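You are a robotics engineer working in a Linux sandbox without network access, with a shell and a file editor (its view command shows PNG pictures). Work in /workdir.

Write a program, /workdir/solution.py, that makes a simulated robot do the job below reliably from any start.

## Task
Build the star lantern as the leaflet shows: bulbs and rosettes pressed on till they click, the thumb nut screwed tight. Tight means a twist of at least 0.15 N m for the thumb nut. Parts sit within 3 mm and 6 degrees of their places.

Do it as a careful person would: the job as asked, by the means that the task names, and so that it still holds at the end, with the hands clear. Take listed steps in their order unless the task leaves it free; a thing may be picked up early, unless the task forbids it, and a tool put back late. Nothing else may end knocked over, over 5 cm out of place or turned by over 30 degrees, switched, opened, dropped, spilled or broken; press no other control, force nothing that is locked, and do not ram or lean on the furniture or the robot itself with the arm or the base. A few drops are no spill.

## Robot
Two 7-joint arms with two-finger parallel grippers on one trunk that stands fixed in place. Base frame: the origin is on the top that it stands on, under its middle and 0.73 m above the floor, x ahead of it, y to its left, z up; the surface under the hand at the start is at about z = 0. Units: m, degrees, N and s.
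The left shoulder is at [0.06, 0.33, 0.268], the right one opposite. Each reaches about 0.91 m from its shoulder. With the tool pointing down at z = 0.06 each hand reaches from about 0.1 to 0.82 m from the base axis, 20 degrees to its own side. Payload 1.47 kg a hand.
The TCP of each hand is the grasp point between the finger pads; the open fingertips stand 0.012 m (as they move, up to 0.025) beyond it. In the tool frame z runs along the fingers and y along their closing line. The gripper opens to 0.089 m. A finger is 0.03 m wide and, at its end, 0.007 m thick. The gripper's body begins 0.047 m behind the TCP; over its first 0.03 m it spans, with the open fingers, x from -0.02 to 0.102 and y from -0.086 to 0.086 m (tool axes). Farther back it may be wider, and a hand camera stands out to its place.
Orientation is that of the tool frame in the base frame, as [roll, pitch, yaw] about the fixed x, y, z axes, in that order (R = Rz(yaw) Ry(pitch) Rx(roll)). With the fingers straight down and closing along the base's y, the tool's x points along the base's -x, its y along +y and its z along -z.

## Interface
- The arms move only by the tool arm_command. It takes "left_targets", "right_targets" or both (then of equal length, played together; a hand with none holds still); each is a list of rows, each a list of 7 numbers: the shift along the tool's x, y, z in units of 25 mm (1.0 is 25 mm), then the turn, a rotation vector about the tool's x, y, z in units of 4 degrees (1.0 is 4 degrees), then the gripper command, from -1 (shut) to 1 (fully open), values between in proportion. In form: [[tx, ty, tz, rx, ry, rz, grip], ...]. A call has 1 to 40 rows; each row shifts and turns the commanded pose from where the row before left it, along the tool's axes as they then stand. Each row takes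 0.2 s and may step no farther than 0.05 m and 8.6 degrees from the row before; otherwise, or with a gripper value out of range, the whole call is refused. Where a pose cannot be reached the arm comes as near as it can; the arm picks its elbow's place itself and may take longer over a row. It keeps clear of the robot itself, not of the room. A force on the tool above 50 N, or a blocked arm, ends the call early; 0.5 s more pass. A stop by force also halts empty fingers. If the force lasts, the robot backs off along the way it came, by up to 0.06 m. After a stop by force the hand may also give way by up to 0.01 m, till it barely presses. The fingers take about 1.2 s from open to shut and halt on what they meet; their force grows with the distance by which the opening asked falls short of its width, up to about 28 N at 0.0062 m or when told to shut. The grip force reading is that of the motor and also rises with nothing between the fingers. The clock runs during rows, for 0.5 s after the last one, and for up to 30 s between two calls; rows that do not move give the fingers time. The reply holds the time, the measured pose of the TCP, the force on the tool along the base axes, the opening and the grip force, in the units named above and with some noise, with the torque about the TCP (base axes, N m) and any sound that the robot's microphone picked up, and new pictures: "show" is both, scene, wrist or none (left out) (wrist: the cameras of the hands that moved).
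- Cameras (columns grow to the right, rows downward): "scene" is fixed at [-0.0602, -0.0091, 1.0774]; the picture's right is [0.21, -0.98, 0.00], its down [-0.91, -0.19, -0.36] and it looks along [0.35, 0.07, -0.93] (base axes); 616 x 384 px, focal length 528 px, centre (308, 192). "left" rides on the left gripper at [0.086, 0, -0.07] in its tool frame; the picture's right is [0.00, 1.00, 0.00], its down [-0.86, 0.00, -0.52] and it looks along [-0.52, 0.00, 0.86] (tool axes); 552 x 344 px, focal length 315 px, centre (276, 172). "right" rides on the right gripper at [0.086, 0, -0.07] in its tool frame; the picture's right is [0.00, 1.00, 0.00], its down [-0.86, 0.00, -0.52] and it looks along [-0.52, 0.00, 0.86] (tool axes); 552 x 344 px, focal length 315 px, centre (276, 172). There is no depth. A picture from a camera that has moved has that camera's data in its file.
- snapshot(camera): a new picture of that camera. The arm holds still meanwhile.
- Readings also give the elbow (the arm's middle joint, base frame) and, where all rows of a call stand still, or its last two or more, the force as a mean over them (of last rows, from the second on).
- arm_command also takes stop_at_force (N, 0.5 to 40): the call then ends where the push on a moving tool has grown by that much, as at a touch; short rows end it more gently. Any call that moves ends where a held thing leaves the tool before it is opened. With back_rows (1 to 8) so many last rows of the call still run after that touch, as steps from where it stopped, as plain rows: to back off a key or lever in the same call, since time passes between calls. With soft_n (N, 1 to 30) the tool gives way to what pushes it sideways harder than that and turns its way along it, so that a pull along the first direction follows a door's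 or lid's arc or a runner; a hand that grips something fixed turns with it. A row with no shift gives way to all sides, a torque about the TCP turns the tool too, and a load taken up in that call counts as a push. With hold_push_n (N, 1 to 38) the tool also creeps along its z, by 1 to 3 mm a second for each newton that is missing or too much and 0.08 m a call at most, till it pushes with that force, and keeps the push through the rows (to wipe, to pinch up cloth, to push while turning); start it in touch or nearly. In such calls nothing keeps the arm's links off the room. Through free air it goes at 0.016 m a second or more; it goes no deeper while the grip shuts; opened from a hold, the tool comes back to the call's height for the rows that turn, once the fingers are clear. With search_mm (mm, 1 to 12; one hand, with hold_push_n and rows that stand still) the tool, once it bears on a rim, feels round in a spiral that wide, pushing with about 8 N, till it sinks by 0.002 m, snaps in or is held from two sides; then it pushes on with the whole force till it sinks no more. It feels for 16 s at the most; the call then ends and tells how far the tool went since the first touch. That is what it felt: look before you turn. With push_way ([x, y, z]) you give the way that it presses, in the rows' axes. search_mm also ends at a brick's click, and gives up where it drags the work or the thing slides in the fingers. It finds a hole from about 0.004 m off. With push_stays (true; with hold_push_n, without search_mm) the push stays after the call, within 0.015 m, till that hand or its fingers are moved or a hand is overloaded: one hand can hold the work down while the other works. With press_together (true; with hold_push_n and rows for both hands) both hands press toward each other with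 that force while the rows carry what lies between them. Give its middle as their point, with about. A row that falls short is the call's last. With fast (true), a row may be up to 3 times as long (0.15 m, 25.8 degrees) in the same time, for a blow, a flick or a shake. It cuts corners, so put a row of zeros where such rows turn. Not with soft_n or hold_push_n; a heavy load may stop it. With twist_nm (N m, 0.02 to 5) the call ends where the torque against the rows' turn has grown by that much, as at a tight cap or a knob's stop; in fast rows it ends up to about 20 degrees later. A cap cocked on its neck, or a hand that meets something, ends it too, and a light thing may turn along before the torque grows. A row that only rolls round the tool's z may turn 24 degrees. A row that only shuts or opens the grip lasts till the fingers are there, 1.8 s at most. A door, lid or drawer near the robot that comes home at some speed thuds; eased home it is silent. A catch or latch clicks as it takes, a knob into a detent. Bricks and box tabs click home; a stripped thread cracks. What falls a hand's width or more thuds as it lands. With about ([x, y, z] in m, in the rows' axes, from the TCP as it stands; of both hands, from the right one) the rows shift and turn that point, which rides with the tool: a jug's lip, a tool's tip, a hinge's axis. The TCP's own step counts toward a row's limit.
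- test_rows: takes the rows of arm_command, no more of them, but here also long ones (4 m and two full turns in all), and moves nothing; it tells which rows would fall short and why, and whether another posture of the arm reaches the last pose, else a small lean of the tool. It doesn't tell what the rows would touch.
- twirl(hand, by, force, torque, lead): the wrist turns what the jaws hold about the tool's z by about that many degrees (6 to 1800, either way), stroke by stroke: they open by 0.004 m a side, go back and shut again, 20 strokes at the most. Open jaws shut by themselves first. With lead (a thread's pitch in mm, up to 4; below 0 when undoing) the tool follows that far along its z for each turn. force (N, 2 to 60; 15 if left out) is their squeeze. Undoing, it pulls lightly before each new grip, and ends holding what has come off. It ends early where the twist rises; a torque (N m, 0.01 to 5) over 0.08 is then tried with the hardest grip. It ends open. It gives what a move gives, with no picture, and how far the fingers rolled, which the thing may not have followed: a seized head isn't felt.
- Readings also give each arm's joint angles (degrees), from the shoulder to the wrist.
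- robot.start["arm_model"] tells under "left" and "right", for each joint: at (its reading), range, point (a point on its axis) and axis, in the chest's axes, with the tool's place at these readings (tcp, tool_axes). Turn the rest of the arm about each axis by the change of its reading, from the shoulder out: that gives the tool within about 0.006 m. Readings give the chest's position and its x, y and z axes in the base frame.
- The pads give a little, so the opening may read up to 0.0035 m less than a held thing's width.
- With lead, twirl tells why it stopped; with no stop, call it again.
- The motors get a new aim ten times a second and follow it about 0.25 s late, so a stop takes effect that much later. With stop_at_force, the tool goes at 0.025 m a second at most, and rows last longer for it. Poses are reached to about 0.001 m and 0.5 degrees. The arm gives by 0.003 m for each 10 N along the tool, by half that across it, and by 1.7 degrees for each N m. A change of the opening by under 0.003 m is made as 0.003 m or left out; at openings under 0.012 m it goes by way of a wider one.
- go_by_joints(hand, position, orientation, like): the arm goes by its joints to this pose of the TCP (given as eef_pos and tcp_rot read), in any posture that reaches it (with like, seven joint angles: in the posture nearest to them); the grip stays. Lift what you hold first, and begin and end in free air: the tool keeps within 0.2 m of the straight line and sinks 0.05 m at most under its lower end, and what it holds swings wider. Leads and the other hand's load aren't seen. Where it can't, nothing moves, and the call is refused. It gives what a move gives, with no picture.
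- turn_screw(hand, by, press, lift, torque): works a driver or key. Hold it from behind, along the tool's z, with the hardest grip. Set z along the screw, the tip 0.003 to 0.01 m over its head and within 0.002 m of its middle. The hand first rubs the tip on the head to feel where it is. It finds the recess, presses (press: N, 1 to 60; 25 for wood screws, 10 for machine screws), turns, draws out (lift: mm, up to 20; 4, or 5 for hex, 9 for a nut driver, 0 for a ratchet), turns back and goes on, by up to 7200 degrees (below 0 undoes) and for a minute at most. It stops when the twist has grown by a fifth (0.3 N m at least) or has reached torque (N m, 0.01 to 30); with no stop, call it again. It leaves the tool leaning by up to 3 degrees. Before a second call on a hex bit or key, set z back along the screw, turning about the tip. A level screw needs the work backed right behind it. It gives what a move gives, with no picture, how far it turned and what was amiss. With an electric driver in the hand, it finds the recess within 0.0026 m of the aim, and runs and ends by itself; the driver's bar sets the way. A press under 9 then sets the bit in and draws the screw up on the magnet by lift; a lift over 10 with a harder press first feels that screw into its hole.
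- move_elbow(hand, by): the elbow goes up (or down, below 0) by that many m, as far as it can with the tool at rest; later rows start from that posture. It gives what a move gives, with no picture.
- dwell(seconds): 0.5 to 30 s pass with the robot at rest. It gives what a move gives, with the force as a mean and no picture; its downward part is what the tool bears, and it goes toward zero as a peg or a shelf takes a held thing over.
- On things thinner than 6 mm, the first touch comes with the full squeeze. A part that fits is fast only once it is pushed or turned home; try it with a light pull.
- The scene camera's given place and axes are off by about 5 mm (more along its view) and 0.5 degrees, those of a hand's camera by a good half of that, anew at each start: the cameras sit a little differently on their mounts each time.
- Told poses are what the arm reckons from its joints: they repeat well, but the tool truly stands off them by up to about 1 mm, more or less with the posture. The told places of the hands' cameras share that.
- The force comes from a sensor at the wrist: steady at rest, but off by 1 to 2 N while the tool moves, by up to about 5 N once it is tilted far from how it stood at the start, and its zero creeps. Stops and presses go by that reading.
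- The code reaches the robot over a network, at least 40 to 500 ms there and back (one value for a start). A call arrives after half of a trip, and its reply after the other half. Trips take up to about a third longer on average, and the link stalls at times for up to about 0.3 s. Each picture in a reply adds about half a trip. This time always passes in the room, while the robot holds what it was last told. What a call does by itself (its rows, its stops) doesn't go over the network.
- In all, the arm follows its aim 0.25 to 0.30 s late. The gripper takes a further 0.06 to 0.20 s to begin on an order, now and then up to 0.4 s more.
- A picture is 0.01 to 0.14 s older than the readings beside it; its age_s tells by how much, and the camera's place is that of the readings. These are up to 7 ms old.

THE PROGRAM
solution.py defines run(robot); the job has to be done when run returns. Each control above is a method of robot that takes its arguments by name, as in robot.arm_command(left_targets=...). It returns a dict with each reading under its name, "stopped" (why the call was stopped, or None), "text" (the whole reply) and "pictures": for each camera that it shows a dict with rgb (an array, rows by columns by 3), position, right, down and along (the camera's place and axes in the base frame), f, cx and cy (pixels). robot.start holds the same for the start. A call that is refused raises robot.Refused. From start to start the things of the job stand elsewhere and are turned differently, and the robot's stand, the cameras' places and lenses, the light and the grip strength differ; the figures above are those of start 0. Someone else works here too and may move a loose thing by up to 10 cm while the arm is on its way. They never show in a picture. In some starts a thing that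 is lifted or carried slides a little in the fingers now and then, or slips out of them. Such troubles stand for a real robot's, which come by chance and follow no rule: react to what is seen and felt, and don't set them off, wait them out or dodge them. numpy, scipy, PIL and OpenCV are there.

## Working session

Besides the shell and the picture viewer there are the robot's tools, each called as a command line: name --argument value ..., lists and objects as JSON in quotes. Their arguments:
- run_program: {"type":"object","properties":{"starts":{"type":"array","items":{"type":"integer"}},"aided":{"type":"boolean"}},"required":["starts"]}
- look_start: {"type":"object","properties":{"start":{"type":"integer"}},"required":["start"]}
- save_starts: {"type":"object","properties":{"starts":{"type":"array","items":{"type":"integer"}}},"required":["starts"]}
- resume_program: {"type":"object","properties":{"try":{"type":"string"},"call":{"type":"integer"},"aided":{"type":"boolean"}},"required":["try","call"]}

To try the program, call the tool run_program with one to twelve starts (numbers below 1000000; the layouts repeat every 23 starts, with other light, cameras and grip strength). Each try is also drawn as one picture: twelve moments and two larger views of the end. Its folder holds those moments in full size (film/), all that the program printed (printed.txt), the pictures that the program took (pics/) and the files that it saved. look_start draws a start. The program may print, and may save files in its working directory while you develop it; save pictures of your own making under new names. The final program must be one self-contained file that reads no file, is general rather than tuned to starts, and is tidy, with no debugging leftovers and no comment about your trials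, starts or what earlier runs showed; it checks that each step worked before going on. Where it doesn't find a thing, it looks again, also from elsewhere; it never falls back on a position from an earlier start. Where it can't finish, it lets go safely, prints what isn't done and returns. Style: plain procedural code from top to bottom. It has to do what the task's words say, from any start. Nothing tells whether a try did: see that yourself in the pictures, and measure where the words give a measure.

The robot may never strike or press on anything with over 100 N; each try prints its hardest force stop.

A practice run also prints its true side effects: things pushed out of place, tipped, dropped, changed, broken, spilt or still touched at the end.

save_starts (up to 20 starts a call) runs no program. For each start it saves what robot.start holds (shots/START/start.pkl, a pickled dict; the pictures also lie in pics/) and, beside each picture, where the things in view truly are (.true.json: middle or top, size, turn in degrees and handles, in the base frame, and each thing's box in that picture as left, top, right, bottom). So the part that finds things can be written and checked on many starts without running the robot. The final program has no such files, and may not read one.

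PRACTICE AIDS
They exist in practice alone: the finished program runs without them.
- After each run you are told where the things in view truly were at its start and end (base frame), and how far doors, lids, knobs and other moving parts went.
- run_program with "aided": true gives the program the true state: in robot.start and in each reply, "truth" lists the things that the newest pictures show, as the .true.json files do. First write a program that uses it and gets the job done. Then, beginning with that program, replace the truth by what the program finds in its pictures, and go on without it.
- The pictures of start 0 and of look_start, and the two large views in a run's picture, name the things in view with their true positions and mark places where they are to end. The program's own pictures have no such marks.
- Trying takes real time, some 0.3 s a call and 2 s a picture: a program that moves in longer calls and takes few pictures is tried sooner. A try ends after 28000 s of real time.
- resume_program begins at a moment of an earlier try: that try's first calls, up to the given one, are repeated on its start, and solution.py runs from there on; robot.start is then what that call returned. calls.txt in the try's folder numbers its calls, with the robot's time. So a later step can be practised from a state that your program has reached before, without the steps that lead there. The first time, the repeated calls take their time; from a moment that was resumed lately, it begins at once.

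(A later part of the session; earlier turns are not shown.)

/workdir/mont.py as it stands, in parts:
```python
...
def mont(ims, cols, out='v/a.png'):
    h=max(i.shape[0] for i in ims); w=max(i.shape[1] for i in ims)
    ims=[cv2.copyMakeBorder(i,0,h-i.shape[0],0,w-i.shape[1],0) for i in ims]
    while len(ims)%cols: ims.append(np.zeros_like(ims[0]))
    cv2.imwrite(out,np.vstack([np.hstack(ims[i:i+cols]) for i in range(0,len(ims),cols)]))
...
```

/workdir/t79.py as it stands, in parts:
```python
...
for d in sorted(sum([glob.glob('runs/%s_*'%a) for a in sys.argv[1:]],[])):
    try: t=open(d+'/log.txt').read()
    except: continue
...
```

run_program --starts '[83,84,85,86,87,88,89,90,91,92,93,94]'

```text
start 83: the program ran to its end; ended at 1162 s after 755 calls; force stops 0; side effects: none; picture: runs/033_start83/film.png
truly, at the start (base frame, m): lantern frame middle [0.358, -0.074, 0.029], turned -96.0 degrees; star point middle [0.028, -0.209, 0.019], turned 127.0 degrees; star point middle [0.314, -0.452, 0.019], turned -125.0 degrees; star point middle [0.224, -0.468, 0.019], turned 84.0 degrees; star point middle [0.457, -0.536, 0.019], turned -113.0 degrees; star point middle [0.297, -0.297, 0.019], turned 150.0 degrees; centre disc middle [0.11, -0.466, 0.006], turned -178.0 degrees; plug-in bulb middle [0.503, 0.195, 0.007], turned -132.0 degrees; rosette middle [0.269, 0.096, 0.009], turned 129.0 degrees; plug-in bulb middle [0.202, -0.048, 0.007], turned -133.0 degrees; rosette middle [0.179, 0.209, 0.009], turned -50.0 degrees; plug-in bulb middle [0.477, 0.159, 0.007], turned 73.0 degrees; rosette middle [0.361, 0.145, 0.009], turned 39.0 degrees; plug-in bulb middle [0.163, 0.053, 0.007], turned 6.0 degrees; rosette middle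 [0.412, 0.262, 0.009], turned -144.0 degrees; plug-in bulb middle [0.184, -0.156, 0.007], turned -55.0 degrees
truly, at the end (base frame, m): lantern frame middle [0.355, -0.074, 0.029], turned -78.0 degrees; star point middle [0.306, -0.121, 0.025], turned -132.0 degrees; star point middle [0.377, -0.128, 0.025], turned -59.0 degrees; star point middle [0.406, -0.063, 0.025], turned 12.0 degrees; star point middle [0.353, -0.016, 0.025], turned 85.0 degrees; star point middle [0.291, -0.052, 0.025], turned 157.0 degrees; centre disc middle [0.347, -0.076, 0.039], turned 4.0 degrees; rosette middle [0.427, -0.112, 0.015], turned 165.0 degrees; rosette middle [0.261, -0.095, 0.015], turned -8.0 degrees; rosette middle [0.302, 0.0, 0.015], turned 114.0 degrees; plug-in bulb middle [0.371, -0.118, 0.02], turned 163.0 degrees; rosette middle [0.338, -0.164, 0.015], turned 106.0 degrees; rosette middle [0.405, -0.011, 0.015], turned 1.0 degrees; thumb nut middle [0.347, -0.076, 0.057], turned -151.0 degrees; lower pole middle [0.377, 0.461, 0.042], turned -96.0 degrees; collar middle [0.288, 0.47, 0.007], turned -96.0 degrees
The thumb nut is tight: 0.27 N m after 6.01 turns.
The lantern is built; 10 clicks were heard.

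start 84: the program ran to its end; ended at 1244 s after 792 calls; force stops 0; side effects: none; picture: runs/033_start84/film.png
truly, at the start (base frame, m): lantern frame middle [0.388, 0.003, 0.029], turned -97.0 degrees; star point middle [0.337, -0.406, 0.019], turned -88.0 degrees; star point middle [0.522, -0.33, 0.019], turned 31.0 degrees; star point middle [0.238, -0.3, 0.019], turned -159.0 degrees; star point middle [0.355, -0.185, 0.019], turned 18.0 degrees; star point middle [0.227, -0.168, 0.019], turned -78.0 degrees; plug-in bulb middle [0.28, 0.193, 0.007], turned 137.0 degrees; rosette middle [0.354, 0.166, 0.009], turned 171.0 degrees; plug-in bulb middle [0.483, 0.32, 0.007], turned -92.0 degrees; rosette middle [0.431, 0.232, 0.009], turned -10.0 degrees; plug-in bulb middle [0.295, 0.238, 0.007], turned 61.0 degrees; rosette middle [0.143, 0.245, 0.009], turned -160.0 degrees; plug-in bulb middle [0.515, 0.27, 0.007], turned -100.0 degrees; rosette middle [0.532, 0.348, 0.009], turned -1.0 degrees; plug-in bulb middle [0.195, 0.348, 0.007], turned 115.0 degrees; rosette middle [0.5, 0.199, 0.009], turned 99.0 degrees
truly, at the end (base frame, m): lantern frame middle [0.383, 0.007, 0.029], turned -79.0 degrees; star point middle [0.319, 0.03, 0.025], turned 155.0 degrees; star point middle [0.382, 0.065, 0.025], turned 83.0 degrees; star point middle [0.334, -0.039, 0.025], turned -132.0 degrees; star point middle [0.433, 0.017, 0.025], turned 12.0 degrees; star point middle [0.404, -0.048, 0.025], turned -60.0 degrees; centre disc middle [0.373, 0.005, 0.039], turned 165.0 degrees; rosette middle [0.434, 0.07, 0.015], turned 173.0 degrees; rosette middle [0.364, -0.083, 0.015], turned 14.0 degrees; rosette middle [0.331, 0.081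, 0.015], turned 169.0 degrees; rosette middle [0.288, -0.013, 0.015], turned -124.0 degrees; rosette middle [0.454, -0.032, 0.015], turned 29.0 degrees; thumb nut middle [0.374, 0.005, 0.057], turned -119.0 degrees; lower pole middle [0.402, 0.539, 0.042], turned -96.0 degrees; slotted hub middle [0.312, 0.453, 0.011], turned -96.0 degrees
The thumb nut is tight: 0.28 N m after 6.11 turns.
The lantern is built; 10 clicks were heard.

start 85: the simulator could not run this start; take another

start 86: the program ran to its end; ended at 1284 s after 802 calls; force stops 0; side effects: none; picture: runs/033_start86/film.png
truly, at the start (base frame, m): lantern frame middle [0.362, 0.028, 0.029], turned -90.0 degrees; star point middle [0.169, 0.041, 0.019], turned -72.0 degrees; star point middle [0.405, -0.169, 0.019], turned -132.0 degrees; star point middle [0.29, -0.267, 0.019], turned 23.0 degrees; star point middle [0.183, -0.226, 0.019], turned -75.0 degrees; star point middle [0.282, -0.393, 0.019], turned 19.0 degrees; centre disc middle [0.53, -0.341, 0.006], turned -98.0 degrees; plug-in bulb middle [0.392, 0.226, 0.007], turned 24.0 degrees; rosette middle [0.349, 0.378, 0.009], turned -166.0 degrees; plug-in bulb middle [0.124, 0.262, 0.007], turned 73.0 degrees; rosette middle [0.053, 0.201, 0.009], turned 133.0 degrees; rosette middle [0.396, 0.291, 0.009], turned 8.0 degrees; plug-in bulb middle [0.552, 0.347, 0.007], turned 41.0 degrees; rosette middle [0.418, 0.378, 0.009], turned -161.0 degrees; rosette middle [0.289, 0.26, 0.009], turned -30.0 degrees; thumb nut middle [0.515, -0.268, 0.012], turned -61.0 degrees
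truly, at the end (base frame, m): lantern frame middle [0.354, 0.026, 0.029], turned -69.0 degrees; star point middle [0.383, -0.024, 0.025], turned -52.0 degrees; star point middle [0.313, -0.027, 0.025], turned -124.0 degrees; star point middle [0.343, 0.083, 0.025], turned 93.0 degrees; star point middle [0.403, 0.044, 0.025], turned 21.0 degrees; star point middle [0.289, 0.038, 0.025], turned 165.0 degrees; centre disc middle [0.347, 0.023, 0.039], turned -43.0 degrees; rosette middle [0.394, 0.096, 0.015], turned 100.0 degrees; rosette middle [0.35, -0.065, 0.015], turned -106.0 degrees; rosette middle [0.264, -0.008, 0.015], turned 104.0 degrees; rosette middle [0.431, 0.0, 0.015], turned 154.0 degrees; rosette middle [0.291, 0.091, 0.015], turned -67.0 degrees; thumb nut middle [0.346, 0.023, 0.057], turned -49.0 degrees; upper pole middle [0.394, 0.606, 0.063], turned -88.0 degrees; hub cover middle [0.328, 0.509, 0.004], turned -88.0 degrees
The thumb nut is tight: 0.24 N m after 6.07 turns.
The lantern is built; 10 clicks were heard.

start 87: the program ran to its end; ended at 1231 s after 817 calls; force stops 0; side effects: none; picture: runs/033_start87/film.png
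truly, at the start (base frame, m): lantern frame middle [0.369, -0.054, 0.029], turned -94.0 degrees; star point middle [0.491, -0.403, 0.019], turned -158.0 degrees; star point middle [0.249, -0.288, 0.019], turned 91.0 degrees; star point middle [0.149, -0.219, 0.019], turned 52.0 degrees; star point middle [0.369, -0.269, 0.019], turned -23.0 degrees; star point middle [0.351, -0.442, 0.019], turned -176.0 degrees; centre disc middle [0.194, -0.385, 0.006], turned 20.0 degrees; rosette middle [0.274, 0.314, 0.009], turned -171.0 degrees; plug-in bulb middle [0.316, 0.118, 0.007], turned -40.0 degrees; rosette middle [0.253, 0.172, 0.009], turned -56.0 degrees; plug-in bulb middle [0.364, 0.13, 0.007], turned -61.0 degrees; rosette middle [0.441, 0.107, 0.009], turned 20.0 degrees; plug-in bulb middle [0.357, 0.34, 0.007], turned -11.0 degrees; rosette middle [0.148, -0.032, 0.009], turned 173.0 degrees; plug-in bulb middle [0.277, 0.245, 0.007], turned 125.0 degrees; rosette middle [0.397, 0.209, 0.009], turned -93.0 degrees
truly, at the end (base frame, m): lantern frame middle [0.365, -0.059, 0.029], turned -75.0 degrees; star point middle [0.388, -0.113, 0.025], turned -58.0 degrees; star point middle [0.415, -0.047, 0.025], turned 14.0 degrees; star point middle [0.36, -0.001, 0.025], turned 87.0 degrees; star point middle [0.301, -0.04, 0.025], turned 158.0 degrees; star point middle [0.318, -0.108, 0.025], turned -130.0 degrees; centre disc middle [0.356, -0.062, 0.039], turned 8.0 degrees; rosette middle [0.438, -0.094, 0.015], turned 107.0 degrees; rosette middle [0.412, 0.006, 0.015], turned -51.0 degrees; rosette middle [0.351, -0.149, 0.015], turned -89.0 degrees; rosette middle [0.271, -0.084, 0.015], turned 67.0 degrees; rosette middle [0.309, 0.013, 0.015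], turned -152.0 degrees; thumb nut middle [0.356, -0.062, 0.057], turned 95.0 degrees; lower pole middle [0.377, 0.487, 0.042], turned -94.0 degrees; slotted hub middle [0.29, 0.399, 0.011], turned -94.0 degrees; upper pole middle [0.467, 0.48, 0.063], turned -94.0 degrees
The thumb nut is tight: 0.24 N m after 6.09 turns.
The lantern is built; 10 clicks were heard.

start 88: the program ran to its end; ended at 3122 s after 1757 calls; force stops 0; side effects: none; picture: runs/033_start88/film.png
truly, at the start (base frame, m): lantern frame middle [0.349, -0.024, 0.029], turned -96.0 degrees; star point middle [0.227, -0.231, 0.019], turned -17.0 degrees; star point middle [0.441, -0.362, 0.019], turned 75.0 degrees; star point middle [0.292, -0.418, 0.019], turned 72.0 degrees; star point middle [0.365, -0.193, 0.019], turned 162.0 degrees; star point middle [0.152, -0.115, 0.019], turned -101.0 degrees; centre disc middle [-0.005, -0.236, 0.006], turned 143.0 degrees; plug-in bulb middle [0.333, 0.2, 0.007], turned -111.0 degrees; rosette middle [0.413, 0.347, 0.009], turned -94.0 degrees; plug-in bulb middle [0.396, 0.271, 0.007], turned -60.0 degrees; rosette middle [0.125, -0.011, 0.009], turned 43.0 degrees; plug-in bulb middle [0.287, 0.167, 0.007], turned -110.0 degrees; rosette middle [0.296, 0.345, 0.009], turned 61.0 degrees; plug-in bulb middle [0.347, 0.318, 0.007], turned 112.0 degrees; rosette middle [0.431, 0.131, 0.009], turned 66.0 degrees; plug-in bulb middle [0.166, 0.146, 0.007], turned -146.0 degrees
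truly, at the end (base frame, m): 
A rosette has slipped out of the left hand.
Not finished: a rosette will not go on. Not mounted: rosette (1), centre disc (1), thumb nut (1).

start 89: the program ran to its end; ended at 1221 s after 793 calls; force stops 0; side effects: none; picture: runs/033_start89/film.png
truly, at the start (base frame, m): lantern frame middle [0.361, 0.013, 0.029], turned -83.0 degrees; star point middle [0.165, -0.103, 0.019], turned 19.0 degrees; star point middle [0.391, -0.363, 0.019], turned -164.0 degrees; star point middle [0.24, -0.404, 0.019], turned -69.0 degrees; star point middle [0.32, -0.262, 0.019], turned -149.0 degrees; star point middle [0.043, -0.119, 0.019], turned -102.0 degrees; centre disc middle [0.626, -0.219, 0.006], turned -176.0 degrees; plug-in bulb middle [0.372, 0.335, 0.007], turned 163.0 degrees; rosette middle [0.119, 0.05, 0.009], turned -58.0 degrees; plug-in bulb middle [0.49, 0.36, 0.007], turned 52.0 degrees; rosette middle [0.283, 0.166, 0.009], turned -106.0 degrees; plug-in bulb middle [0.157, -0.026, 0.007], turned -38.0 degrees; rosette middle [0.343, 0.281, 0.009], turned 98.0 degrees; plug-in bulb middle [0.223, 0.358, 0.007], turned -169.0 degrees; rosette middle [0.149, 0.198, 0.009], turned -56.0 degrees; plug-in bulb middle [0.323, 0.351, 0.007], turned -125.0 degrees
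truly, at the end (base frame, m): lantern frame middle [0.361, 0.013, 0.029], turned -66.0 degrees; star point middle [0.408, 0.034, 0.025], turned 24.0 degrees; star point middle [0.393, -0.035, 0.025], turned -48.0 degrees; star point middle [0.293, 0.022, 0.025], turned 168.0 degrees; star point middle [0.322, -0.042, 0.025], turned -120.0 degrees; star point middle [0.347, 0.07, 0.025], turned 96.0 degrees; centre disc middle [0.352, 0.009, 0.039], turned -138.0 degrees; rosette middle [0.397, 0.086, 0.015], turned 31.0 degrees; rosette middle [0.439, -0.009, 0.015], turned -148.0 degrees; rosette middle [0.362, -0.078, 0.015], turned 43.0 degrees; rosette middle [0.294, 0.075, 0.015], turned -74.0 degrees; rosette middle [0.272, -0.026, 0.015], turned 122.0 degrees; thumb nut middle [0.353, 0.01, 0.057], turned 2.0 degrees; lower pole middle [0.266, 0.546, 0.042], turned -83.0 degrees; upper pole middle [0.355, 0.556, 0.063], turned -83.0 degrees; collar middle [0.177, 0.536, 0.007], turned -83.0 degrees
A star point has slipped out of the right hand.
The thumb nut is tight: 0.25 N m after 6.12 turns.
The lantern is built; 10 clicks were heard.

start 90: the program ran to its end; ended at 1244 s after 783 calls; force stops 0; side effects: none; picture: runs/033_start90/film.png
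truly, at the start (base frame, m): lantern frame middle [0.376, -0.009, 0.029], turned -96.0 degrees; star point middle [0.128, 0.157, 0.019], turned -162.0 degrees; star point middle [0.138, 0.029, 0.019], turned -147.0 degrees; star point middle [0.345, -0.206, 0.019], turned -34.0 degrees; star point middle [0.342, -0.345, 0.019], turned -25.0 degrees; star point middle [0.112, -0.189, 0.019], turned -140.0 degrees; centre disc middle [0.474, -0.314, 0.006], turned -27.0 degrees; plug-in bulb middle [0.225, 0.206, 0.007], turned -93.0 degrees; rosette middle [0.3, 0.353, 0.009], turned -145.0 degrees; plug-in bulb middle [0.18, 0.313, 0.007], turned 82.0 degrees; rosette middle [0.307, 0.255, 0.009], turned -115.0 degrees; plug-in bulb middle [0.244, -0.226, 0.007], turned 65.0 degrees; rosette middle [0.425, 0.225, 0.009], turned 64.0 degrees; plug-in bulb middle [0.389, 0.161, 0.007], turned 119.0 degrees; rosette middle [0.295, 0.184, 0.009], turned -33.0 degrees; plug-in bulb middle [0.253, 0.256, 0.007], turned -9.0 degrees
truly, at the end (base frame, m): lantern frame middle [0.374, -0.008, 0.029], turned -77.0 degrees; star point middle [0.396, -0.062, 0.025], turned -59.0 degrees; star point middle [0.31, 0.013, 0.025], turned 157.0 degrees; star point middle [0.425, 0.003, 0.025], turned 13.0 degrees; star point middle [0.371, 0.049, 0.025], turned 85.0 degrees; star point middle [0.326, -0.055, 0.025], turned -131.0 degrees; centre disc middle [0.366, -0.01, 0.039], turned 53.0 degrees; rosette middle [0.423, 0.056, 0.015], turned -126.0 degrees; rosette middle [0.32, 0.065, 0.015], turned -160.0 degrees; rosette middle [0.358, -0.098, 0.015], turned 59.0 degrees; rosette middle [0.446, -0.045, 0.015], turned -86.0 degrees; rosette middle [0.28, -0.03,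 0.015], turned 74.0 degrees; thumb nut middle [0.365, -0.01, 0.057], turned -87.0 degrees; lower pole middle [0.396, 0.532, 0.042], turned -96.0 degrees; slotted hub middle [0.307, 0.445, 0.011], turned -96.0 degrees
The thumb nut is tight: 0.25 N m after 6.11 turns.
The lantern is built; 10 clicks were heard.

start 91: the program ran to its end; ended at 1115 s after 778 calls; force stops 0; side effects: none; picture: runs/033_start91/film.png
truly, at the start (base frame, m): lantern frame middle [0.369, 0.066, 0.029], turned -86.0 degrees; star point middle [0.244, -0.266, 0.019], turned -86.0 degrees; star point middle [0.229, -0.124, 0.019], turned -3.0 degrees; star point middle [0.247, -0.378, 0.019], turned -40.0 degrees; star point middle [0.595, -0.216, 0.019], turned -162.0 degrees; star point middle [0.456, -0.114, 0.019], turned -26.0 degrees; centre disc middle [0.346, -0.245, 0.006], turned -177.0 degrees; plug-in bulb middle [0.304, 0.356, 0.007], turned 176.0 degrees; rosette middle [0.143, 0.07, 0.009], turned -131.0 degrees; plug-in bulb middle [0.239, 0.311, 0.007], turned 56.0 degrees; rosette middle [0.414, 0.388, 0.009], turned -81.0 degrees; plug-in bulb middle [0.144, -0.021, 0.007], turned 126.0 degrees; rosette middle [0.282, 0.247, 0.009], turned 58.0 degrees; plug-in bulb middle [0.302, 0.442, 0.007], turned 92.0 degrees; rosette middle [0.397, 0.311, 0.009], turned 17.0 degrees; plug-in bulb middle [0.154, 0.132, 0.007], turned 80.0 degrees
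truly, at the end (base frame, m): lantern frame middle [0.362, 0.066, 0.029], turned -69.0 degrees; star point middle [0.321, 0.013, 0.025], turned -122.0 degrees; star point middle [0.41, 0.085, 0.025], turned 22.0 degrees; star point middle [0.296, 0.078, 0.025], turned 166.0 degrees; star point middle [0.35, 0.124, 0.025], turned 94.0 degrees; star point middle [0.392, 0.016, 0.025], turned -50.0 degrees; centre disc middle [0.354, 0.064, 0.039], turned -148.0 degrees; rosette middle [0.439, 0.041, 0.015], turned -130.0 degrees; rosette middle [0.401, 0.137, 0.015], turned -83.0 degrees; rosette middle [0.298, 0.131, 0.015], turned 8.0 degrees; rosette middle [0.272, 0.031, 0.015], turned -96.0 degrees; rosette middle [0.359, -0.025, 0.015], turned -111.0 degrees; thumb nut middle [0.353, 0.063, 0.057], turned -36.0 degrees; lower pole middle [0.307, 0.593, 0.042], turned -87.0 degrees; slotted hub middle [0.233, 0.494, 0.011], turned -87.0 degrees; collar middle [0.217, 0.588, 0.007], turned -87.0 degrees
The thumb nut is tight: 0.28 N m after 6.05 turns.
The lantern is built; 10 clicks were heard.

start 92: the program ran to its end; ended at 1190 s after 811 calls; force stops 0; side effects: none; picture: runs/033_start92/film.png
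truly, at the start (base frame, m): lantern frame middle [0.35, 0.098, 0.029], turned -84.0 degrees; star point middle [0.383, -0.225, 0.019], turned 2.0 degrees; star point middle [0.132, -0.033, 0.019], turned -92.0 degrees; star point middle [0.273, -0.361, 0.019], turned -167.0 degrees; star point middle [0.412, -0.071, 0.019], turned 8.0 degrees; star point middle [0.166, -0.156, 0.019], turned -110.0 degrees; centre disc middle [0.398, -0.372, 0.006], turned 48.0 degrees; plug-in bulb middle [0.213, 0.441, 0.007], turned -107.0 degrees; rosette middle [0.234, 0.292, 0.009], turned -133.0 degrees; plug-in bulb middle [0.216, 0.229, 0.007], turned 48.0 degrees; rosette middle [0.514, 0.468, 0.009], turned -152.0 degrees; plug-in bulb middle [0.126, 0.199, 0.007], turned 57.0 degrees; rosette middle [0.38, 0.469, 0.009], turned -144.0 degrees; plug-in bulb middle [0.429, 0.358, 0.007], turned 37.0 degrees; rosette middle [0.088, 0.13, 0.009], turned -43.0 degrees; plug-in bulb middle [0.39, 0.319, 0.007], turned -23.0 degrees
truly, at the end (base frame, m): lantern frame middle [0.342, 0.095, 0.029], turned -66.0 degrees; star point middle [0.328, 0.151, 0.025], turned 95.0 degrees; star point middle [0.389, 0.115, 0.025], turned 23.0 degrees; star point middle [0.275, 0.104, 0.025], turned 167.0 degrees; star point middle [0.374, 0.047, 0.025], turned -48.0 degrees; star point middle [0.304, 0.039, 0.025], turned -120.0 degrees; centre disc middle [0.334, 0.091, 0.039], turned 159.0 degrees; rosette middle [0.275, 0.156, 0.015], turned -2.0 degrees; rosette middle [0.378, 0.167, 0.015], turned -153.0 degrees; rosette middle [0.254, 0.055, 0.015], turned -165.0 degrees; rosette middle [0.343, 0.003, 0.015], turned -83.0 degrees; rosette middle [0.42, 0.072, 0.015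], turned -101.0 degrees; thumb nut middle [0.334, 0.091, 0.057], turned 28.0 degrees; upper pole middle [0.333, 0.629, 0.063], turned -83.0 degrees; hub cover middle [0.275, 0.527, 0.004], turned -83.0 degrees
The thumb nut is tight: 0.26 N m after 6.06 turns.
The lantern is built; 10 clicks were heard.

start 93: the program ran to its end; ended at 1187 s after 844 calls; force stops 0; side effects: none; picture: runs/033_start93/film.png
truly, at the start (base frame, m): lantern frame middle [0.272, 0.054, 0.029], turned 176.0 degrees; star point middle [0.285, -0.182, 0.019], turned -167.0 degrees; star point middle [0.267, -0.282, 0.019], turned 18.0 degrees; star point middle [0.384, -0.414, 0.019], turned 16.0 degrees; star point middle [0.394, -0.173, 0.019], turned 82.0 degrees; star point middle [0.559, -0.329, 0.019], turned -152.0 degrees; centre disc middle [0.227, -0.408, 0.006], turned -76.0 degrees; plug-in bulb middle [0.235, 0.303, 0.007], turned 176.0 degrees; rosette middle [0.306, 0.299, 0.009], turned 98.0 degrees; plug-in bulb middle [0.338, 0.357, 0.007], turned 131.0 degrees; plug-in bulb middle [0.419, 0.3, 0.007], turned 76.0 degrees; rosette middle [0.448, 0.173, 0.009], turned 41.0 degrees; plug-in bulb middle [0.478, 0.413, 0.007], turned 174.0 degrees; rosette middle [0.59, 0.286, 0.009], turned 123.0 degrees; plug-in bulb middle [0.18, 0.394, 0.007], turned 175.0 degrees; rosette middle [0.485, 0.347, 0.009], turned 44.0 degrees
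truly, at the end (base frame, m): lantern frame middle [0.266, 0.053, 0.029], turned 146.0 degrees; star point middle [0.237, 0.011, 0.025], turned -124.0 degrees; star point middle [0.328, 0.082, 0.025], turned 20.0 degrees; star point middle [0.269, 0.121, 0.025], turned 92.0 degrees; star point middle [0.308, 0.014, 0.025], turned -52.0 degrees; star point middle [0.213, 0.077, 0.025], turned 164.0 degrees; centre disc middle [0.271, 0.061, 0.039], turned 43.0 degrees; rosette middle [0.356, 0.037, 0.015], turned 82.0 degrees; rosette middle [0.216, 0.13, 0.015], turned 83.0 degrees; rosette middle [0.188, 0.03, 0.015], turned 77.0 degrees; rosette middle [0.319, 0.134, 0.015], turned 44.0 degrees; rosette middle [0.274, -0.027, 0.015], turned 2.0 degrees; thumb nut middle [0.271, 0.061, 0.057], turned 137.0 degrees; lower pole middle [0.347, 0.546, 0.042], turned -90.0 degrees; slotted hub middle [0.267, 0.451, 0.011], turned -90.0 degrees; upper pole middle [0.437, 0.545, 0.063], turned -90.0 degrees
The thumb nut is tight: 0.30 N m after 6.02 turns.
The lantern is built; 10 clicks were heard.

start 94: the program ran to its end; ended at 1024 s after 721 calls; force stops 0; side effects: none; picture: runs/033_start94/film.png
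truly, at the start (base frame, m): lantern frame middle [0.386, -0.013, 0.029], turned -88.0 degrees; star point middle [0.584, -0.306, 0.019], turned 13.0 degrees; star point middle [0.327, -0.412, 0.019], turned 41.0 degrees; star point middle [0.148, -0.208, 0.019], turned -105.0 degrees; star point middle [0.404, -0.223, 0.019], turned -1.0 degrees; star point middle [0.19, -0.08, 0.019], turned -171.0 degrees; centre disc middle [0.284, -0.273, 0.006], turned -130.0 degrees; plug-in bulb middle [0.224, 0.202, 0.007], turned -86.0 degrees; rosette middle [0.33, 0.287, 0.009], turned -147.0 degrees; plug-in bulb middle [0.123, 0.261, 0.007], turned 178.0 degrees; rosette middle [0.181, 0.047, 0.009], turned -45.0 degrees; plug-in bulb middle [0.34, 0.341, 0.007], turned -43.0 degrees; rosette middle [0.158, 0.153, 0.009], turned 158.0 degrees; plug-in bulb middle [0.165, -0.022, 0.007], turned 31.0 degrees; rosette middle [0.43, 0.267, 0.009], turned 150.0 degrees; plug-in bulb middle [0.276, 0.262, 0.007], turned -130.0 degrees
truly, at the end (base frame, m): lantern frame middle [0.366, -0.078, 0.029], turned -67.0 degrees; star point middle [0.353, -0.021, 0.025], turned 94.0 degrees; star point middle [0.397, -0.127, 0.025], turned -50.0 degrees; star point middle [0.327, -0.132, 0.025], turned -122.0 degrees; star point middle [0.414, -0.058, 0.025], turned 22.0 degrees; star point middle [0.299, -0.067, 0.025], turned 167.0 degrees; centre disc middle [0.358, -0.081, 0.039], turned -120.0 degrees; rosette middle [0.365, -0.169, 0.015], turned -160.0 degrees; rosette middle [0.404, -0.006, 0.015], turned -62.0 degrees; rosette middle [0.301, -0.014, 0.015], turned 153.0 degrees; rosette middle [0.277, -0.115, 0.015], turned -128.0 degrees; rosette middle [0.444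, -0.102, 0.015], turned -132.0 degrees; thumb nut middle [0.358, -0.081, 0.057], turned -166.0 degrees; lower pole middle [0.331, 0.52, 0.042], turned -88.0 degrees; collar middle [0.241, 0.518, 0.007], turned -88.0 degrees; slotted hub middle [0.254, 0.423, 0.011], turned -88.0 degrees
The thumb nut is tight: 0.25 N m after 6.04 turns.
The lantern is built; 10 clicks were heard.
```

```bash
cd /workdir; md5sum solution.py; mkdir -p old33 && cp src/*.py old33/; ls runs/033_start88 runs/033_start88/film; ls runs/033_start88/pics | wc -l; ls runs/033_start88/pics | tail -8
```

```text
b6189fc2d9f16c771ed5f92312c5ed61  solution.py
runs/033_start88:
calls.txt
film
film.png
pics
printed.txt
solution.py

runs/033_start88/film:
00_0s.png
01_79s.png
02_161s.png
03_316s.png
04_599s.png
05_821s.png
06_1012s.png
07_1384s.png
08_1919s.png
09_2362s.png
10_2761s.png
11_3122s.png
576
972_right.json
972_right.png
974_right.json
974_right.png
981_right.json
981_right.png
983_right.json
983_right.png
```

View /workdir/runs/033_start88/film.png

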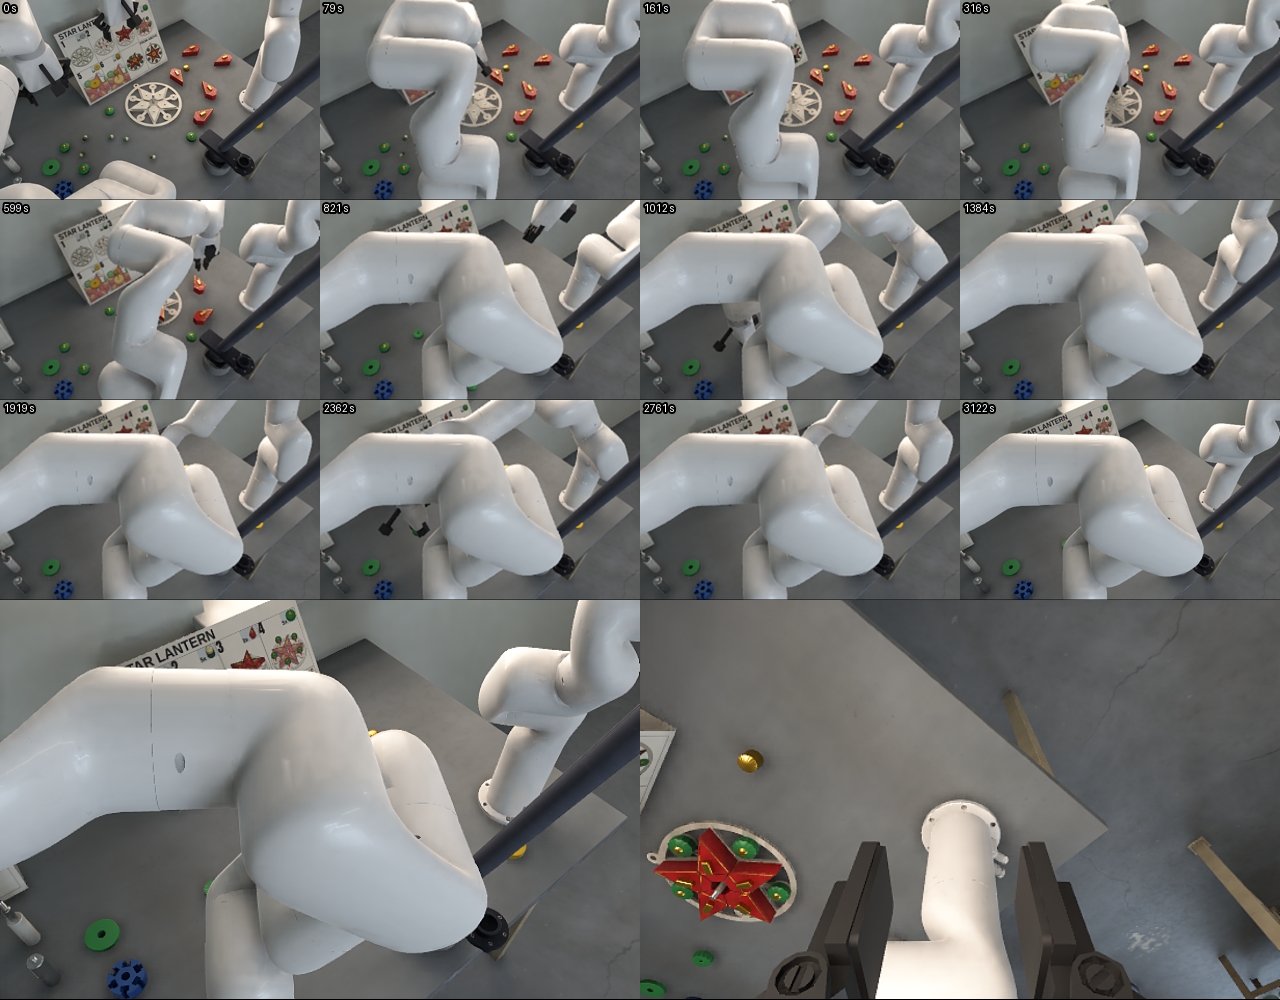

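```bash
cd /workdir && cat mont.py; ls runs/033_start88/pics/*.png | sed 's/.*\///; s/.png//' | sort -n | awk -F_ '$1>560{printf "%s%s ",$1,substr($2,1,1)}'; cat runs/033_start88/pics/972_right.json
```

```text
import cv2, numpy as np, sys
def mont(ims, cols, out='v/a.png'):
    h=max(i.shape[0] for i in ims); w=max(i.shape[1] for i in ims)
    ims=[cv2.copyMakeBorder(i,0,h-i.shape[0],0,w-i.shape[1],0) for i in ims]
    while len(ims)%cols: ims.append(np.zeros_like(ims[0]))
    cv2.imwrite(out,np.vstack([np.hstack(ims[i:i+cols]) for i in range(0,len(ims),cols)]))
def crop(f,x,y,w,h,z):
    im=cv2.imread(f) if isinstance(f,str) else f
    im=cv2.copyMakeBorder(im,300,300,300,300,0)
    return cv2.resize(im[300+y:300+y+h,300+x:300+x+w],None,fx=z,fy=z,interpolation=cv2.INTER_CUBIC)
if __name__=='__main__':
    ims=[]
    for f in sys.argv[3:]:
        im=cv2.imread(f); cv2.putText(im,f.split('/')[-1][:-4],(3,14),0,0.5,(0,255,255),1); ims.append(im)
    mont(ims,int(sys.argv[2]),sys.argv[1])
562l 569l 572l 587l 589l 603l 606l 609l 612l 615l 618l 623r 626r 629r 632r 639l 641l 648l 650l 663l 665l 672l 674l 688r 690r 705r 707r 714r 716r 727r 730r 737r 739r 759r 761r 768r 770r 789r 791r 798r 800r 819r 821r 828r 830r 850r 852r 859r 861r 881r 883r 890r 892r 911r 914r 921r 923r 942r 944r 952r 954r 972r 974r 981r 983r 1002r 1004r 1011r 1013r 1032r 1034r 1041r 1043r 1062r 1064r 1071r 1073r 1093r 1095r 1102r 1104r 1124r 1126r 1133r 1135r 1154r 1156r 1163r 1165r 1184r 1186r 1193r 1195r 1214r 1216r 1223r 1225r 1245r 1247r 1254r 1256r 1274r 1277r 1284r 1286r 1305r 1307r 1314r 1316r 1336r 1338r 1345r 1347r 1366r 1368r 1375r 1377r 1397r 1399r 1406r 1408r 1426r 1428r 1435r 1437r 1457r 1459r 1466r 1468r 1486r 1488r 1495r 1497r 1517r 1519r 1526r 1528r 1546r 1548r 1555r 1557r 1576r 1578r 1586r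 1588r 1607r 1609r 1616r 1618r 1635r 1637r 1644r 1646r 1665r 1667r 1674r 1676r 1693r 1695r 1702r 1704r 1721r 1723r 1730r 1733r 1751r 1753r 1760r 1762r 1780r 1782r 1789r 1791r 1809r 1811r 1818r 1820r {"position": [0.3141, 0.3161, 0.2093], "right": [1.0, 0.0004, 0.0016], "down": [-0.0005, -0.8573, 0.5148], "along": [0.0016, -0.5148, -0.8573], "f": 315.1, "cx": 276.0, "cy": 172.0, "age_s": 0.095}
```

```bash
cd /workdir && cat > t80.py <<'E'
from mont import *
import glob
ims=[]
for n in sys.argv[2:]:
    im=cv2.imread(glob.glob('runs/%s/pics/%s_*.png'%(sys.argv[1],n.zfill(3)))[0]); im=im[20:330,116:436].copy(); cv2.putText(im,n,(3,14),0,.5,(0,255,255),1); ims.append(im)
mont(ims,4)
E
python3 t80.py 033_start88 603 606 609 612 615 618 623 632 688 690 705 707 714 716 727 730
```

```text
(no output)
```

View /workdir/v/a.png

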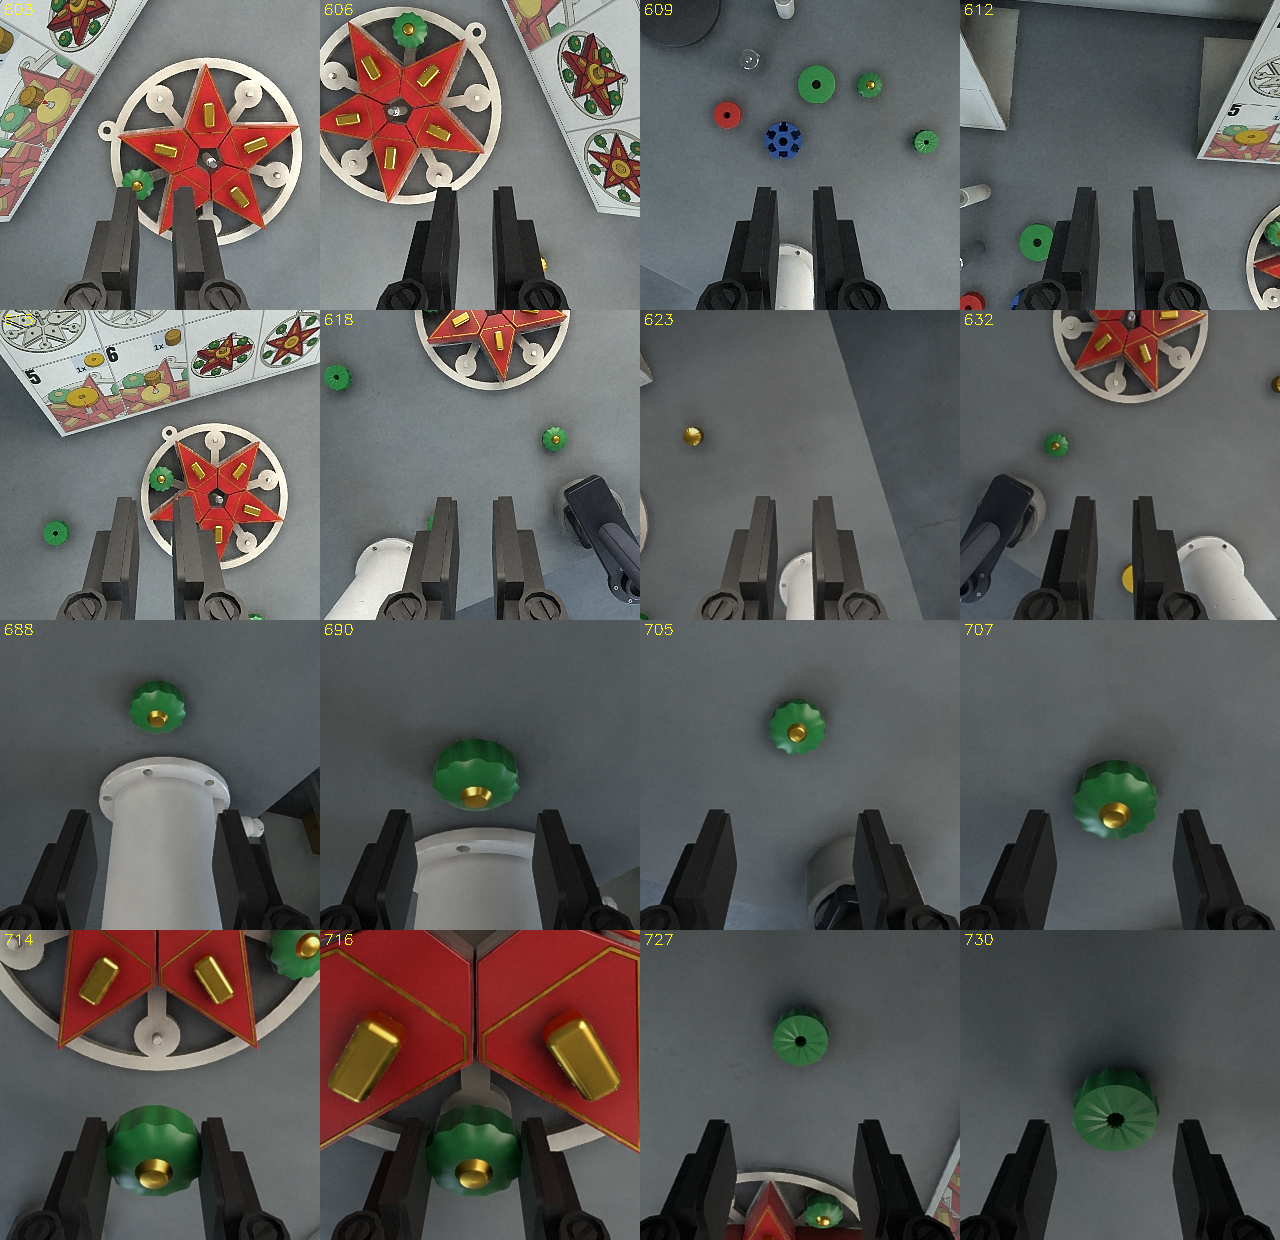

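```bash
cd /workdir && grep -H 'STRAY \(centre\|thumb\|ros\)' runs/*/log.txt | sed -E 's/ +/ /g; s/runs\///; s/\/log.txt//; s/\] \[.*\] lean/] lean/' | cut -c1-110; ls runs | grep 024
```

```text
024_start0: 774 1140.2 STRAY rosette [163, 164, 165, 166] lean 172 score 0.97
024_start0: 810 1202.2 STRAY rosette [169, 170, 171, 172] lean 98 score 0.84
024_start0: 908 1355.5 STRAY rosette [185, 186, 187, 188] lean 2 score 0.84
024_start0: 958 1437.0 STRAY rosette [193, 194, 195, 196] lean 3 score 0.87
024_start0:1005 1510.9 STRAY rosette [201, 202, 203, 204] lean 177 score 0.98
024_start0:1040 1571.4 STRAY rosette [207, 208, 209, 210] lean 100 score 0.84
024_start0:1223 1844.4 STRAY thumb nut [237, 238, 239, 240] lean 5 score 0.94
024_start12: 643 1187.6 STRAY rosette [128, 129, 130, 131] lean 2 score 0.86
024_start12: 738 1359.8 STRAY rosette [144, 145, 146, 147] lean 76 score 0.85
024_start12: 762 1405.0 STRAY rosette [148, 149, 150, 151] lean 154 score 0.58
024_start12: 784 1443.4 STRAY rosette [152, 153, 154, 155] lean 153 score 0.58
024_start12: 807 1481.8 STRAY rosette [156, 157, 158, 159] lean 156 score 0.61
024_start12: 825 1521.0 STRAY rosette [160, 161, 162, 163] lean 155 score 0.61
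024_start15: 676 965.7 STRAY rosette [138, 139, 140, 141] lean 171 score 0.97
024_start15: 712 1030.0 STRAY rosette [144, 145, 146, 147] lean 90 score 0.88
024_start15: 813 1197.3 STRAY rosette [160, 161, 162, 163] lean 177 score 0.98
024_start15: 854 1275.8 STRAY rosette [166, 167, 168, 169] lean 83 score 0.86
024_start15: 908 1363.3 STRAY rosette [174, 175, 176, 177] lean 23 score 0.84
024_start15:1003 1513.3 STRAY centre disc [189, 190, 191, 192] lean 1 score 0.99
024_start15:1050 1589.6 STRAY centre disc [197, 198, 199, 200] lean 1 score 0.99
024_start16:1084 1554.0 STRAY rosette [221, 222, 223, 224] lean 172 score 0.98
024_start16:1121 1615.4 STRAY rosette [227, 228, 229, 230] lean 170 score 0.97
024_start16:1161 1681.4 STRAY rosette [233, 234, 235, 236] lean 91 score 0.83
024_start16:1259 1823.0 STRAY rosette [249, 250, 251, 252] lean 3 score 0.86
024_start16:1347 1954.5 STRAY rosette [263, 264, 265, 266] lean 165 score 0.97
024_start16:1373 1994.0 STRAY rosette [267, 268, 269, 270] lean 6 score 0.88
024_start16:1486 2156.7 STRAY centre disc [290, 291, 292, 293] lean 4 score 0.98
024_start16:1534 2229.4 STRAY centre disc [298, 299, 300, 301] lean 3 score 0.98
024_start16:1582 2306.7 STRAY centre disc [306, 307, 308, 309] lean 5 score 0.99
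024_start17: 765 1180.5 STRAY rosette [144, 145, 146, 147] lean 4 score 0.87
024_start17: 857 1321.7 STRAY rosette [160, 161, 162, 163] lean 176 score 0.98
024_start17: 894 1386.6 STRAY rosette [166, 167, 168, 169] lean 84 score 0.82
024_start17: 986 1537.3 STRAY rosette [180, 181, 182, 183] lean 172 score 0.97
024_start17:1022 1598.1 STRAY rosette [186, 187, 188, 189] lean 89 score 0.88
024_start18: 779 1198.0 STRAY rosette [148, 149, 150, 151] lean 3 score 0.85
024_start18: 905 1393.2 STRAY rosette [168, 169, 170, 171] lean 94 score 0.91
024_start18: 948 1454.4 STRAY rosette [180, 181, 182] lean 171 score 0.48
024_start18: 979 1509.4 STRAY rosette [183, 184, 185, 186] lean 167 score 0.50
024_start18:1001 1542.1 STRAY rosette [187, 188, 189, 190] lean 171 score 0.51
024_start18:1026 1585.3 STRAY rosette [191, 192, 193, 194] lean 169 score 0.50
024_start18:1047 1613.6 STRAY rosette [195, 196, 197, 198] lean 166 score 0.54
024_start18:1074 1659.0 STRAY rosette [199, 200, 201, 202] lean 168 score 0.50
024_start18:1096 1689.9 STRAY rosette [203, 204, 205, 206] lean 167 score 0.54
024_start18:1117 1719.5 STRAY rosette [207, 208, 209, 210] lean 170 score 0.53
024_start21: 735 1034.0 STRAY rosette [146, 147, 148, 149] lean 3 score 0.85
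024_start21: 788 1121.7 STRAY rosette [154, 155, 156, 157] lean 171 score 0.97
024_start21: 824 1185.9 STRAY rosette [160, 161, 162, 163] lean 83 score 0.85
024_start21: 925 1337.3 STRAY rosette [176, 177, 178, 179] lean 171 score 0.97
024_start21: 962 1399.3 STRAY rosette [182, 183, 184, 185] lean 77 score 0.82
024_start21:1016 1485.5 STRAY rosette [190, 191, 192, 193] lean 7 score 0.86
024_start21:1068 1563.0 STRAY rosette [198, 199, 200, 201] lean 19 score 0.87
024_start21:1268 1838.5 STRAY thumb nut [238, 239, 240, 241] lean 178 score 0.97
024_start21:1307 1902.8 STRAY thumb nut [244, 245, 246, 247] lean 88 score 0.87
024_start22: 732 1230.5 STRAY rosette [142, 143, 144, 145] lean 4 score 0.87
024_start22: 829 1393.1 STRAY rosette [158, 159, 160, 161] lean 174 score 0.98
024_start22: 868 1474.3 STRAY rosette [164, 165, 166, 167] lean 84 score 0.86
024_start22: 917 1570.7 STRAY rosette [172, 173, 174, 175] lean 171 score 0.98
024_start22: 956 1650.0 STRAY rosette [178, 179, 180, 181] lean 83 score 0.87
024_start22:1007 1742.7 STRAY rosette [186, 187, 188, 189] lean 4 score 0.89
024_start22:1040 1799.8 STRAY rosette [192, 193, 194, 195] lean 173 score 0.98
024_start22:1074 1866.5 STRAY rosette [198, 199, 200, 201] lean 83 score 0.87
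024_start22:1126 1957.8 STRAY rosette [206, 207, 208, 209] lean 171 score 0.98
024_start22:1165 2029.2 STRAY rosette [212, 213, 214, 215] lean 77 score 0.85
024_start4: 628 937.0 STRAY rosette [122, 123, 124, 125] lean 165 score 0.55
024_start4: 649 964.8 STRAY rosette [126, 127, 128, 129] lean 169 score 0.54
024_start4: 670 994.4 STRAY rosette [130, 131, 132, 133] lean 166 score 0.57
024_start4: 691 1022.5 STRAY rosette [134, 135, 136, 137] lean 167 score 0.56
024_start4: 718 1064.0 STRAY rosette [138, 139, 140, 141] lean 42 score 0.87
024_start4: 869 1289.6 STRAY centre disc [163, 164, 165, 166] lean 2 score 0.99
024_start4: 920 1373.5 STRAY centre disc [171, 172, 173, 174] lean 2 score 0.90
024_start4: 971 1456.4 STRAY centre disc [179, 180, 181, 182] lean 3 score 0.99
024_start4:1021 1533.3 STRAY centre disc [187, 188, 189, 190] lean 3 score 0.98
024_start7: 671 1278.2 STRAY rosette [128, 129, 130, 131] lean 179 score 0.98
024_start7: 708 1357.0 STRAY rosette [134, 135, 136, 137] lean 83 score 0.86
024_start7: 760 1459.1 STRAY rosette [142, 143, 144, 145] lean 3 score 0.86
024_start7: 809 1556.4 STRAY rosette [150, 151, 152, 153] lean 4 score 0.87
024_start7: 882 1698.5 STRAY rosette [162, 163, 164, 165] lean 2 score 0.88
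024_start7: 995 1918.7 STRAY centre disc [181, 182, 183, 184] lean 1 score 0.99
024_start7:1044 2017.5 STRAY centre disc [189, 190, 191, 192] lean 3 score 0.99
024_start7:1097 2123.9 STRAY centre disc [197, 198, 199, 200] lean 2 score 0.99
024_start7:1154 2239.9 STRAY centre disc [205, 206, 207, 208] lean 2 score 0.99
024_start7:1236 2396.2 STRAY thumb nut [220, 221, 222, 223] lean 2 score 0.96
024_start7:1288 2499.9 STRAY thumb nut [228, 229, 230, 231] lean 1 score 0.95
024_start7:1391 2721.4 STRAY thumb nut [244, 245, 246, 247] lean 86 score 0.95
024_start7:1444 2832.1 STRAY thumb nut [252, 253, 254, 255] lean 4 score 0.84
024_start9: 814 1165.1 STRAY rosette [154, 155, 156, 157] lean 4 score 0.85
024_start9: 888 1276.3 STRAY rosette [166, 167, 168, 169] lean 172 score 0.98
024_start9: 925 1334.1 STRAY rosette [172, 173, 174, 175] lean 98 score 0.83
024_start9: 977 1413.3 STRAY rosette [180, 181, 182, 183] lean 3 score 0.89
024_start9:1069 1560.0 STRAY rosette [194, 195, 196, 197] lean 177 score 0.97
024_start9:1107 1619.8 STRAY rosette [200, 201, 202, 203] lean 78 score 0.85
024_start9:1204 1773.8 STRAY rosette [214, 215, 216, 217] lean 4 score 0.87
024_start9:1287 1903.0 STRAY centre disc [227, 228, 229, 230] lean 1 score 0.99
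024_start9:1337 1982.8 STRAY centre disc [235, 236, 237, 238] lean 2 score 0.99
024_start9:1386 2060.3 STRAY centre disc [243, 244, 245, 246] lean 0 score 0.99
024_start9:1434 2130.7 STRAY centre disc [251, 252, 253, 254] lean 6 score 0.99
024_start9:1484 2210.7 STRAY centre disc [259, 260, 261, 262] lean 1 score 0.99
024_start9:1562 2321.8 STRAY thumb nut [274, 275, 276, 277] lean 83 score 0.91
024_start9:1616 2414.4 STRAY thumb nut [282, 283, 284, 285] lean 88 score 0.90
027_start41: 893 1463.9 STRAY rosette [155, 156, 157, 158] lean 178 score 0.98
027_start41:1085 1806.6 STRAY rosette [173, 174, 175, 176] lean 177 score 0.98
027_start41:1286 2169.8 STRAY rosette [191, 192, 193, 194] lean 178 score 0.98
027_start41:1476 2512.4 STRAY rosette [209, 210, 211, 212] lean 178 score 0.98
030_start53: 647 1161.8 STRAY rosette [126, 127, 128, 129] lean 163 score 0.55
030_start53: 658 1177.5 STRAY rosette [130, 131, 132, 133] lean 4 score 0.88
030_start53: 724 1307.9 STRAY rosette [146, 147, 148, 149] lean 172 score 0.97
030_start53: 768 1401.4 STRAY rosette [154, 155, 156, 157] lean 175 score 0.45
030_start53: 812 1476.4 STRAY rosette [168, 169, 170, 171] lean 178 score 0.49
030_start53:1017 1834.6 STRAY rosette [210, 211, 212, 213] lean 3 score 0.84
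030_start53:1040 1881.2 STRAY rosette [214, 215, 216, 217] lean 6 score 0.85
030_start53:1061 1923.5 STRAY rosette [218, 219, 220, 221] lean 2 score 0.85
032_start74: 596 1054.5 STRAY rosette [120, 121, 122, 123] lean 2 score 0.88
024_start0
024_start12
024_start15
024_start16
024_start17
024_start18
024_start19
024_start21
024_start22
024_start4
024_start7
024_start9
```

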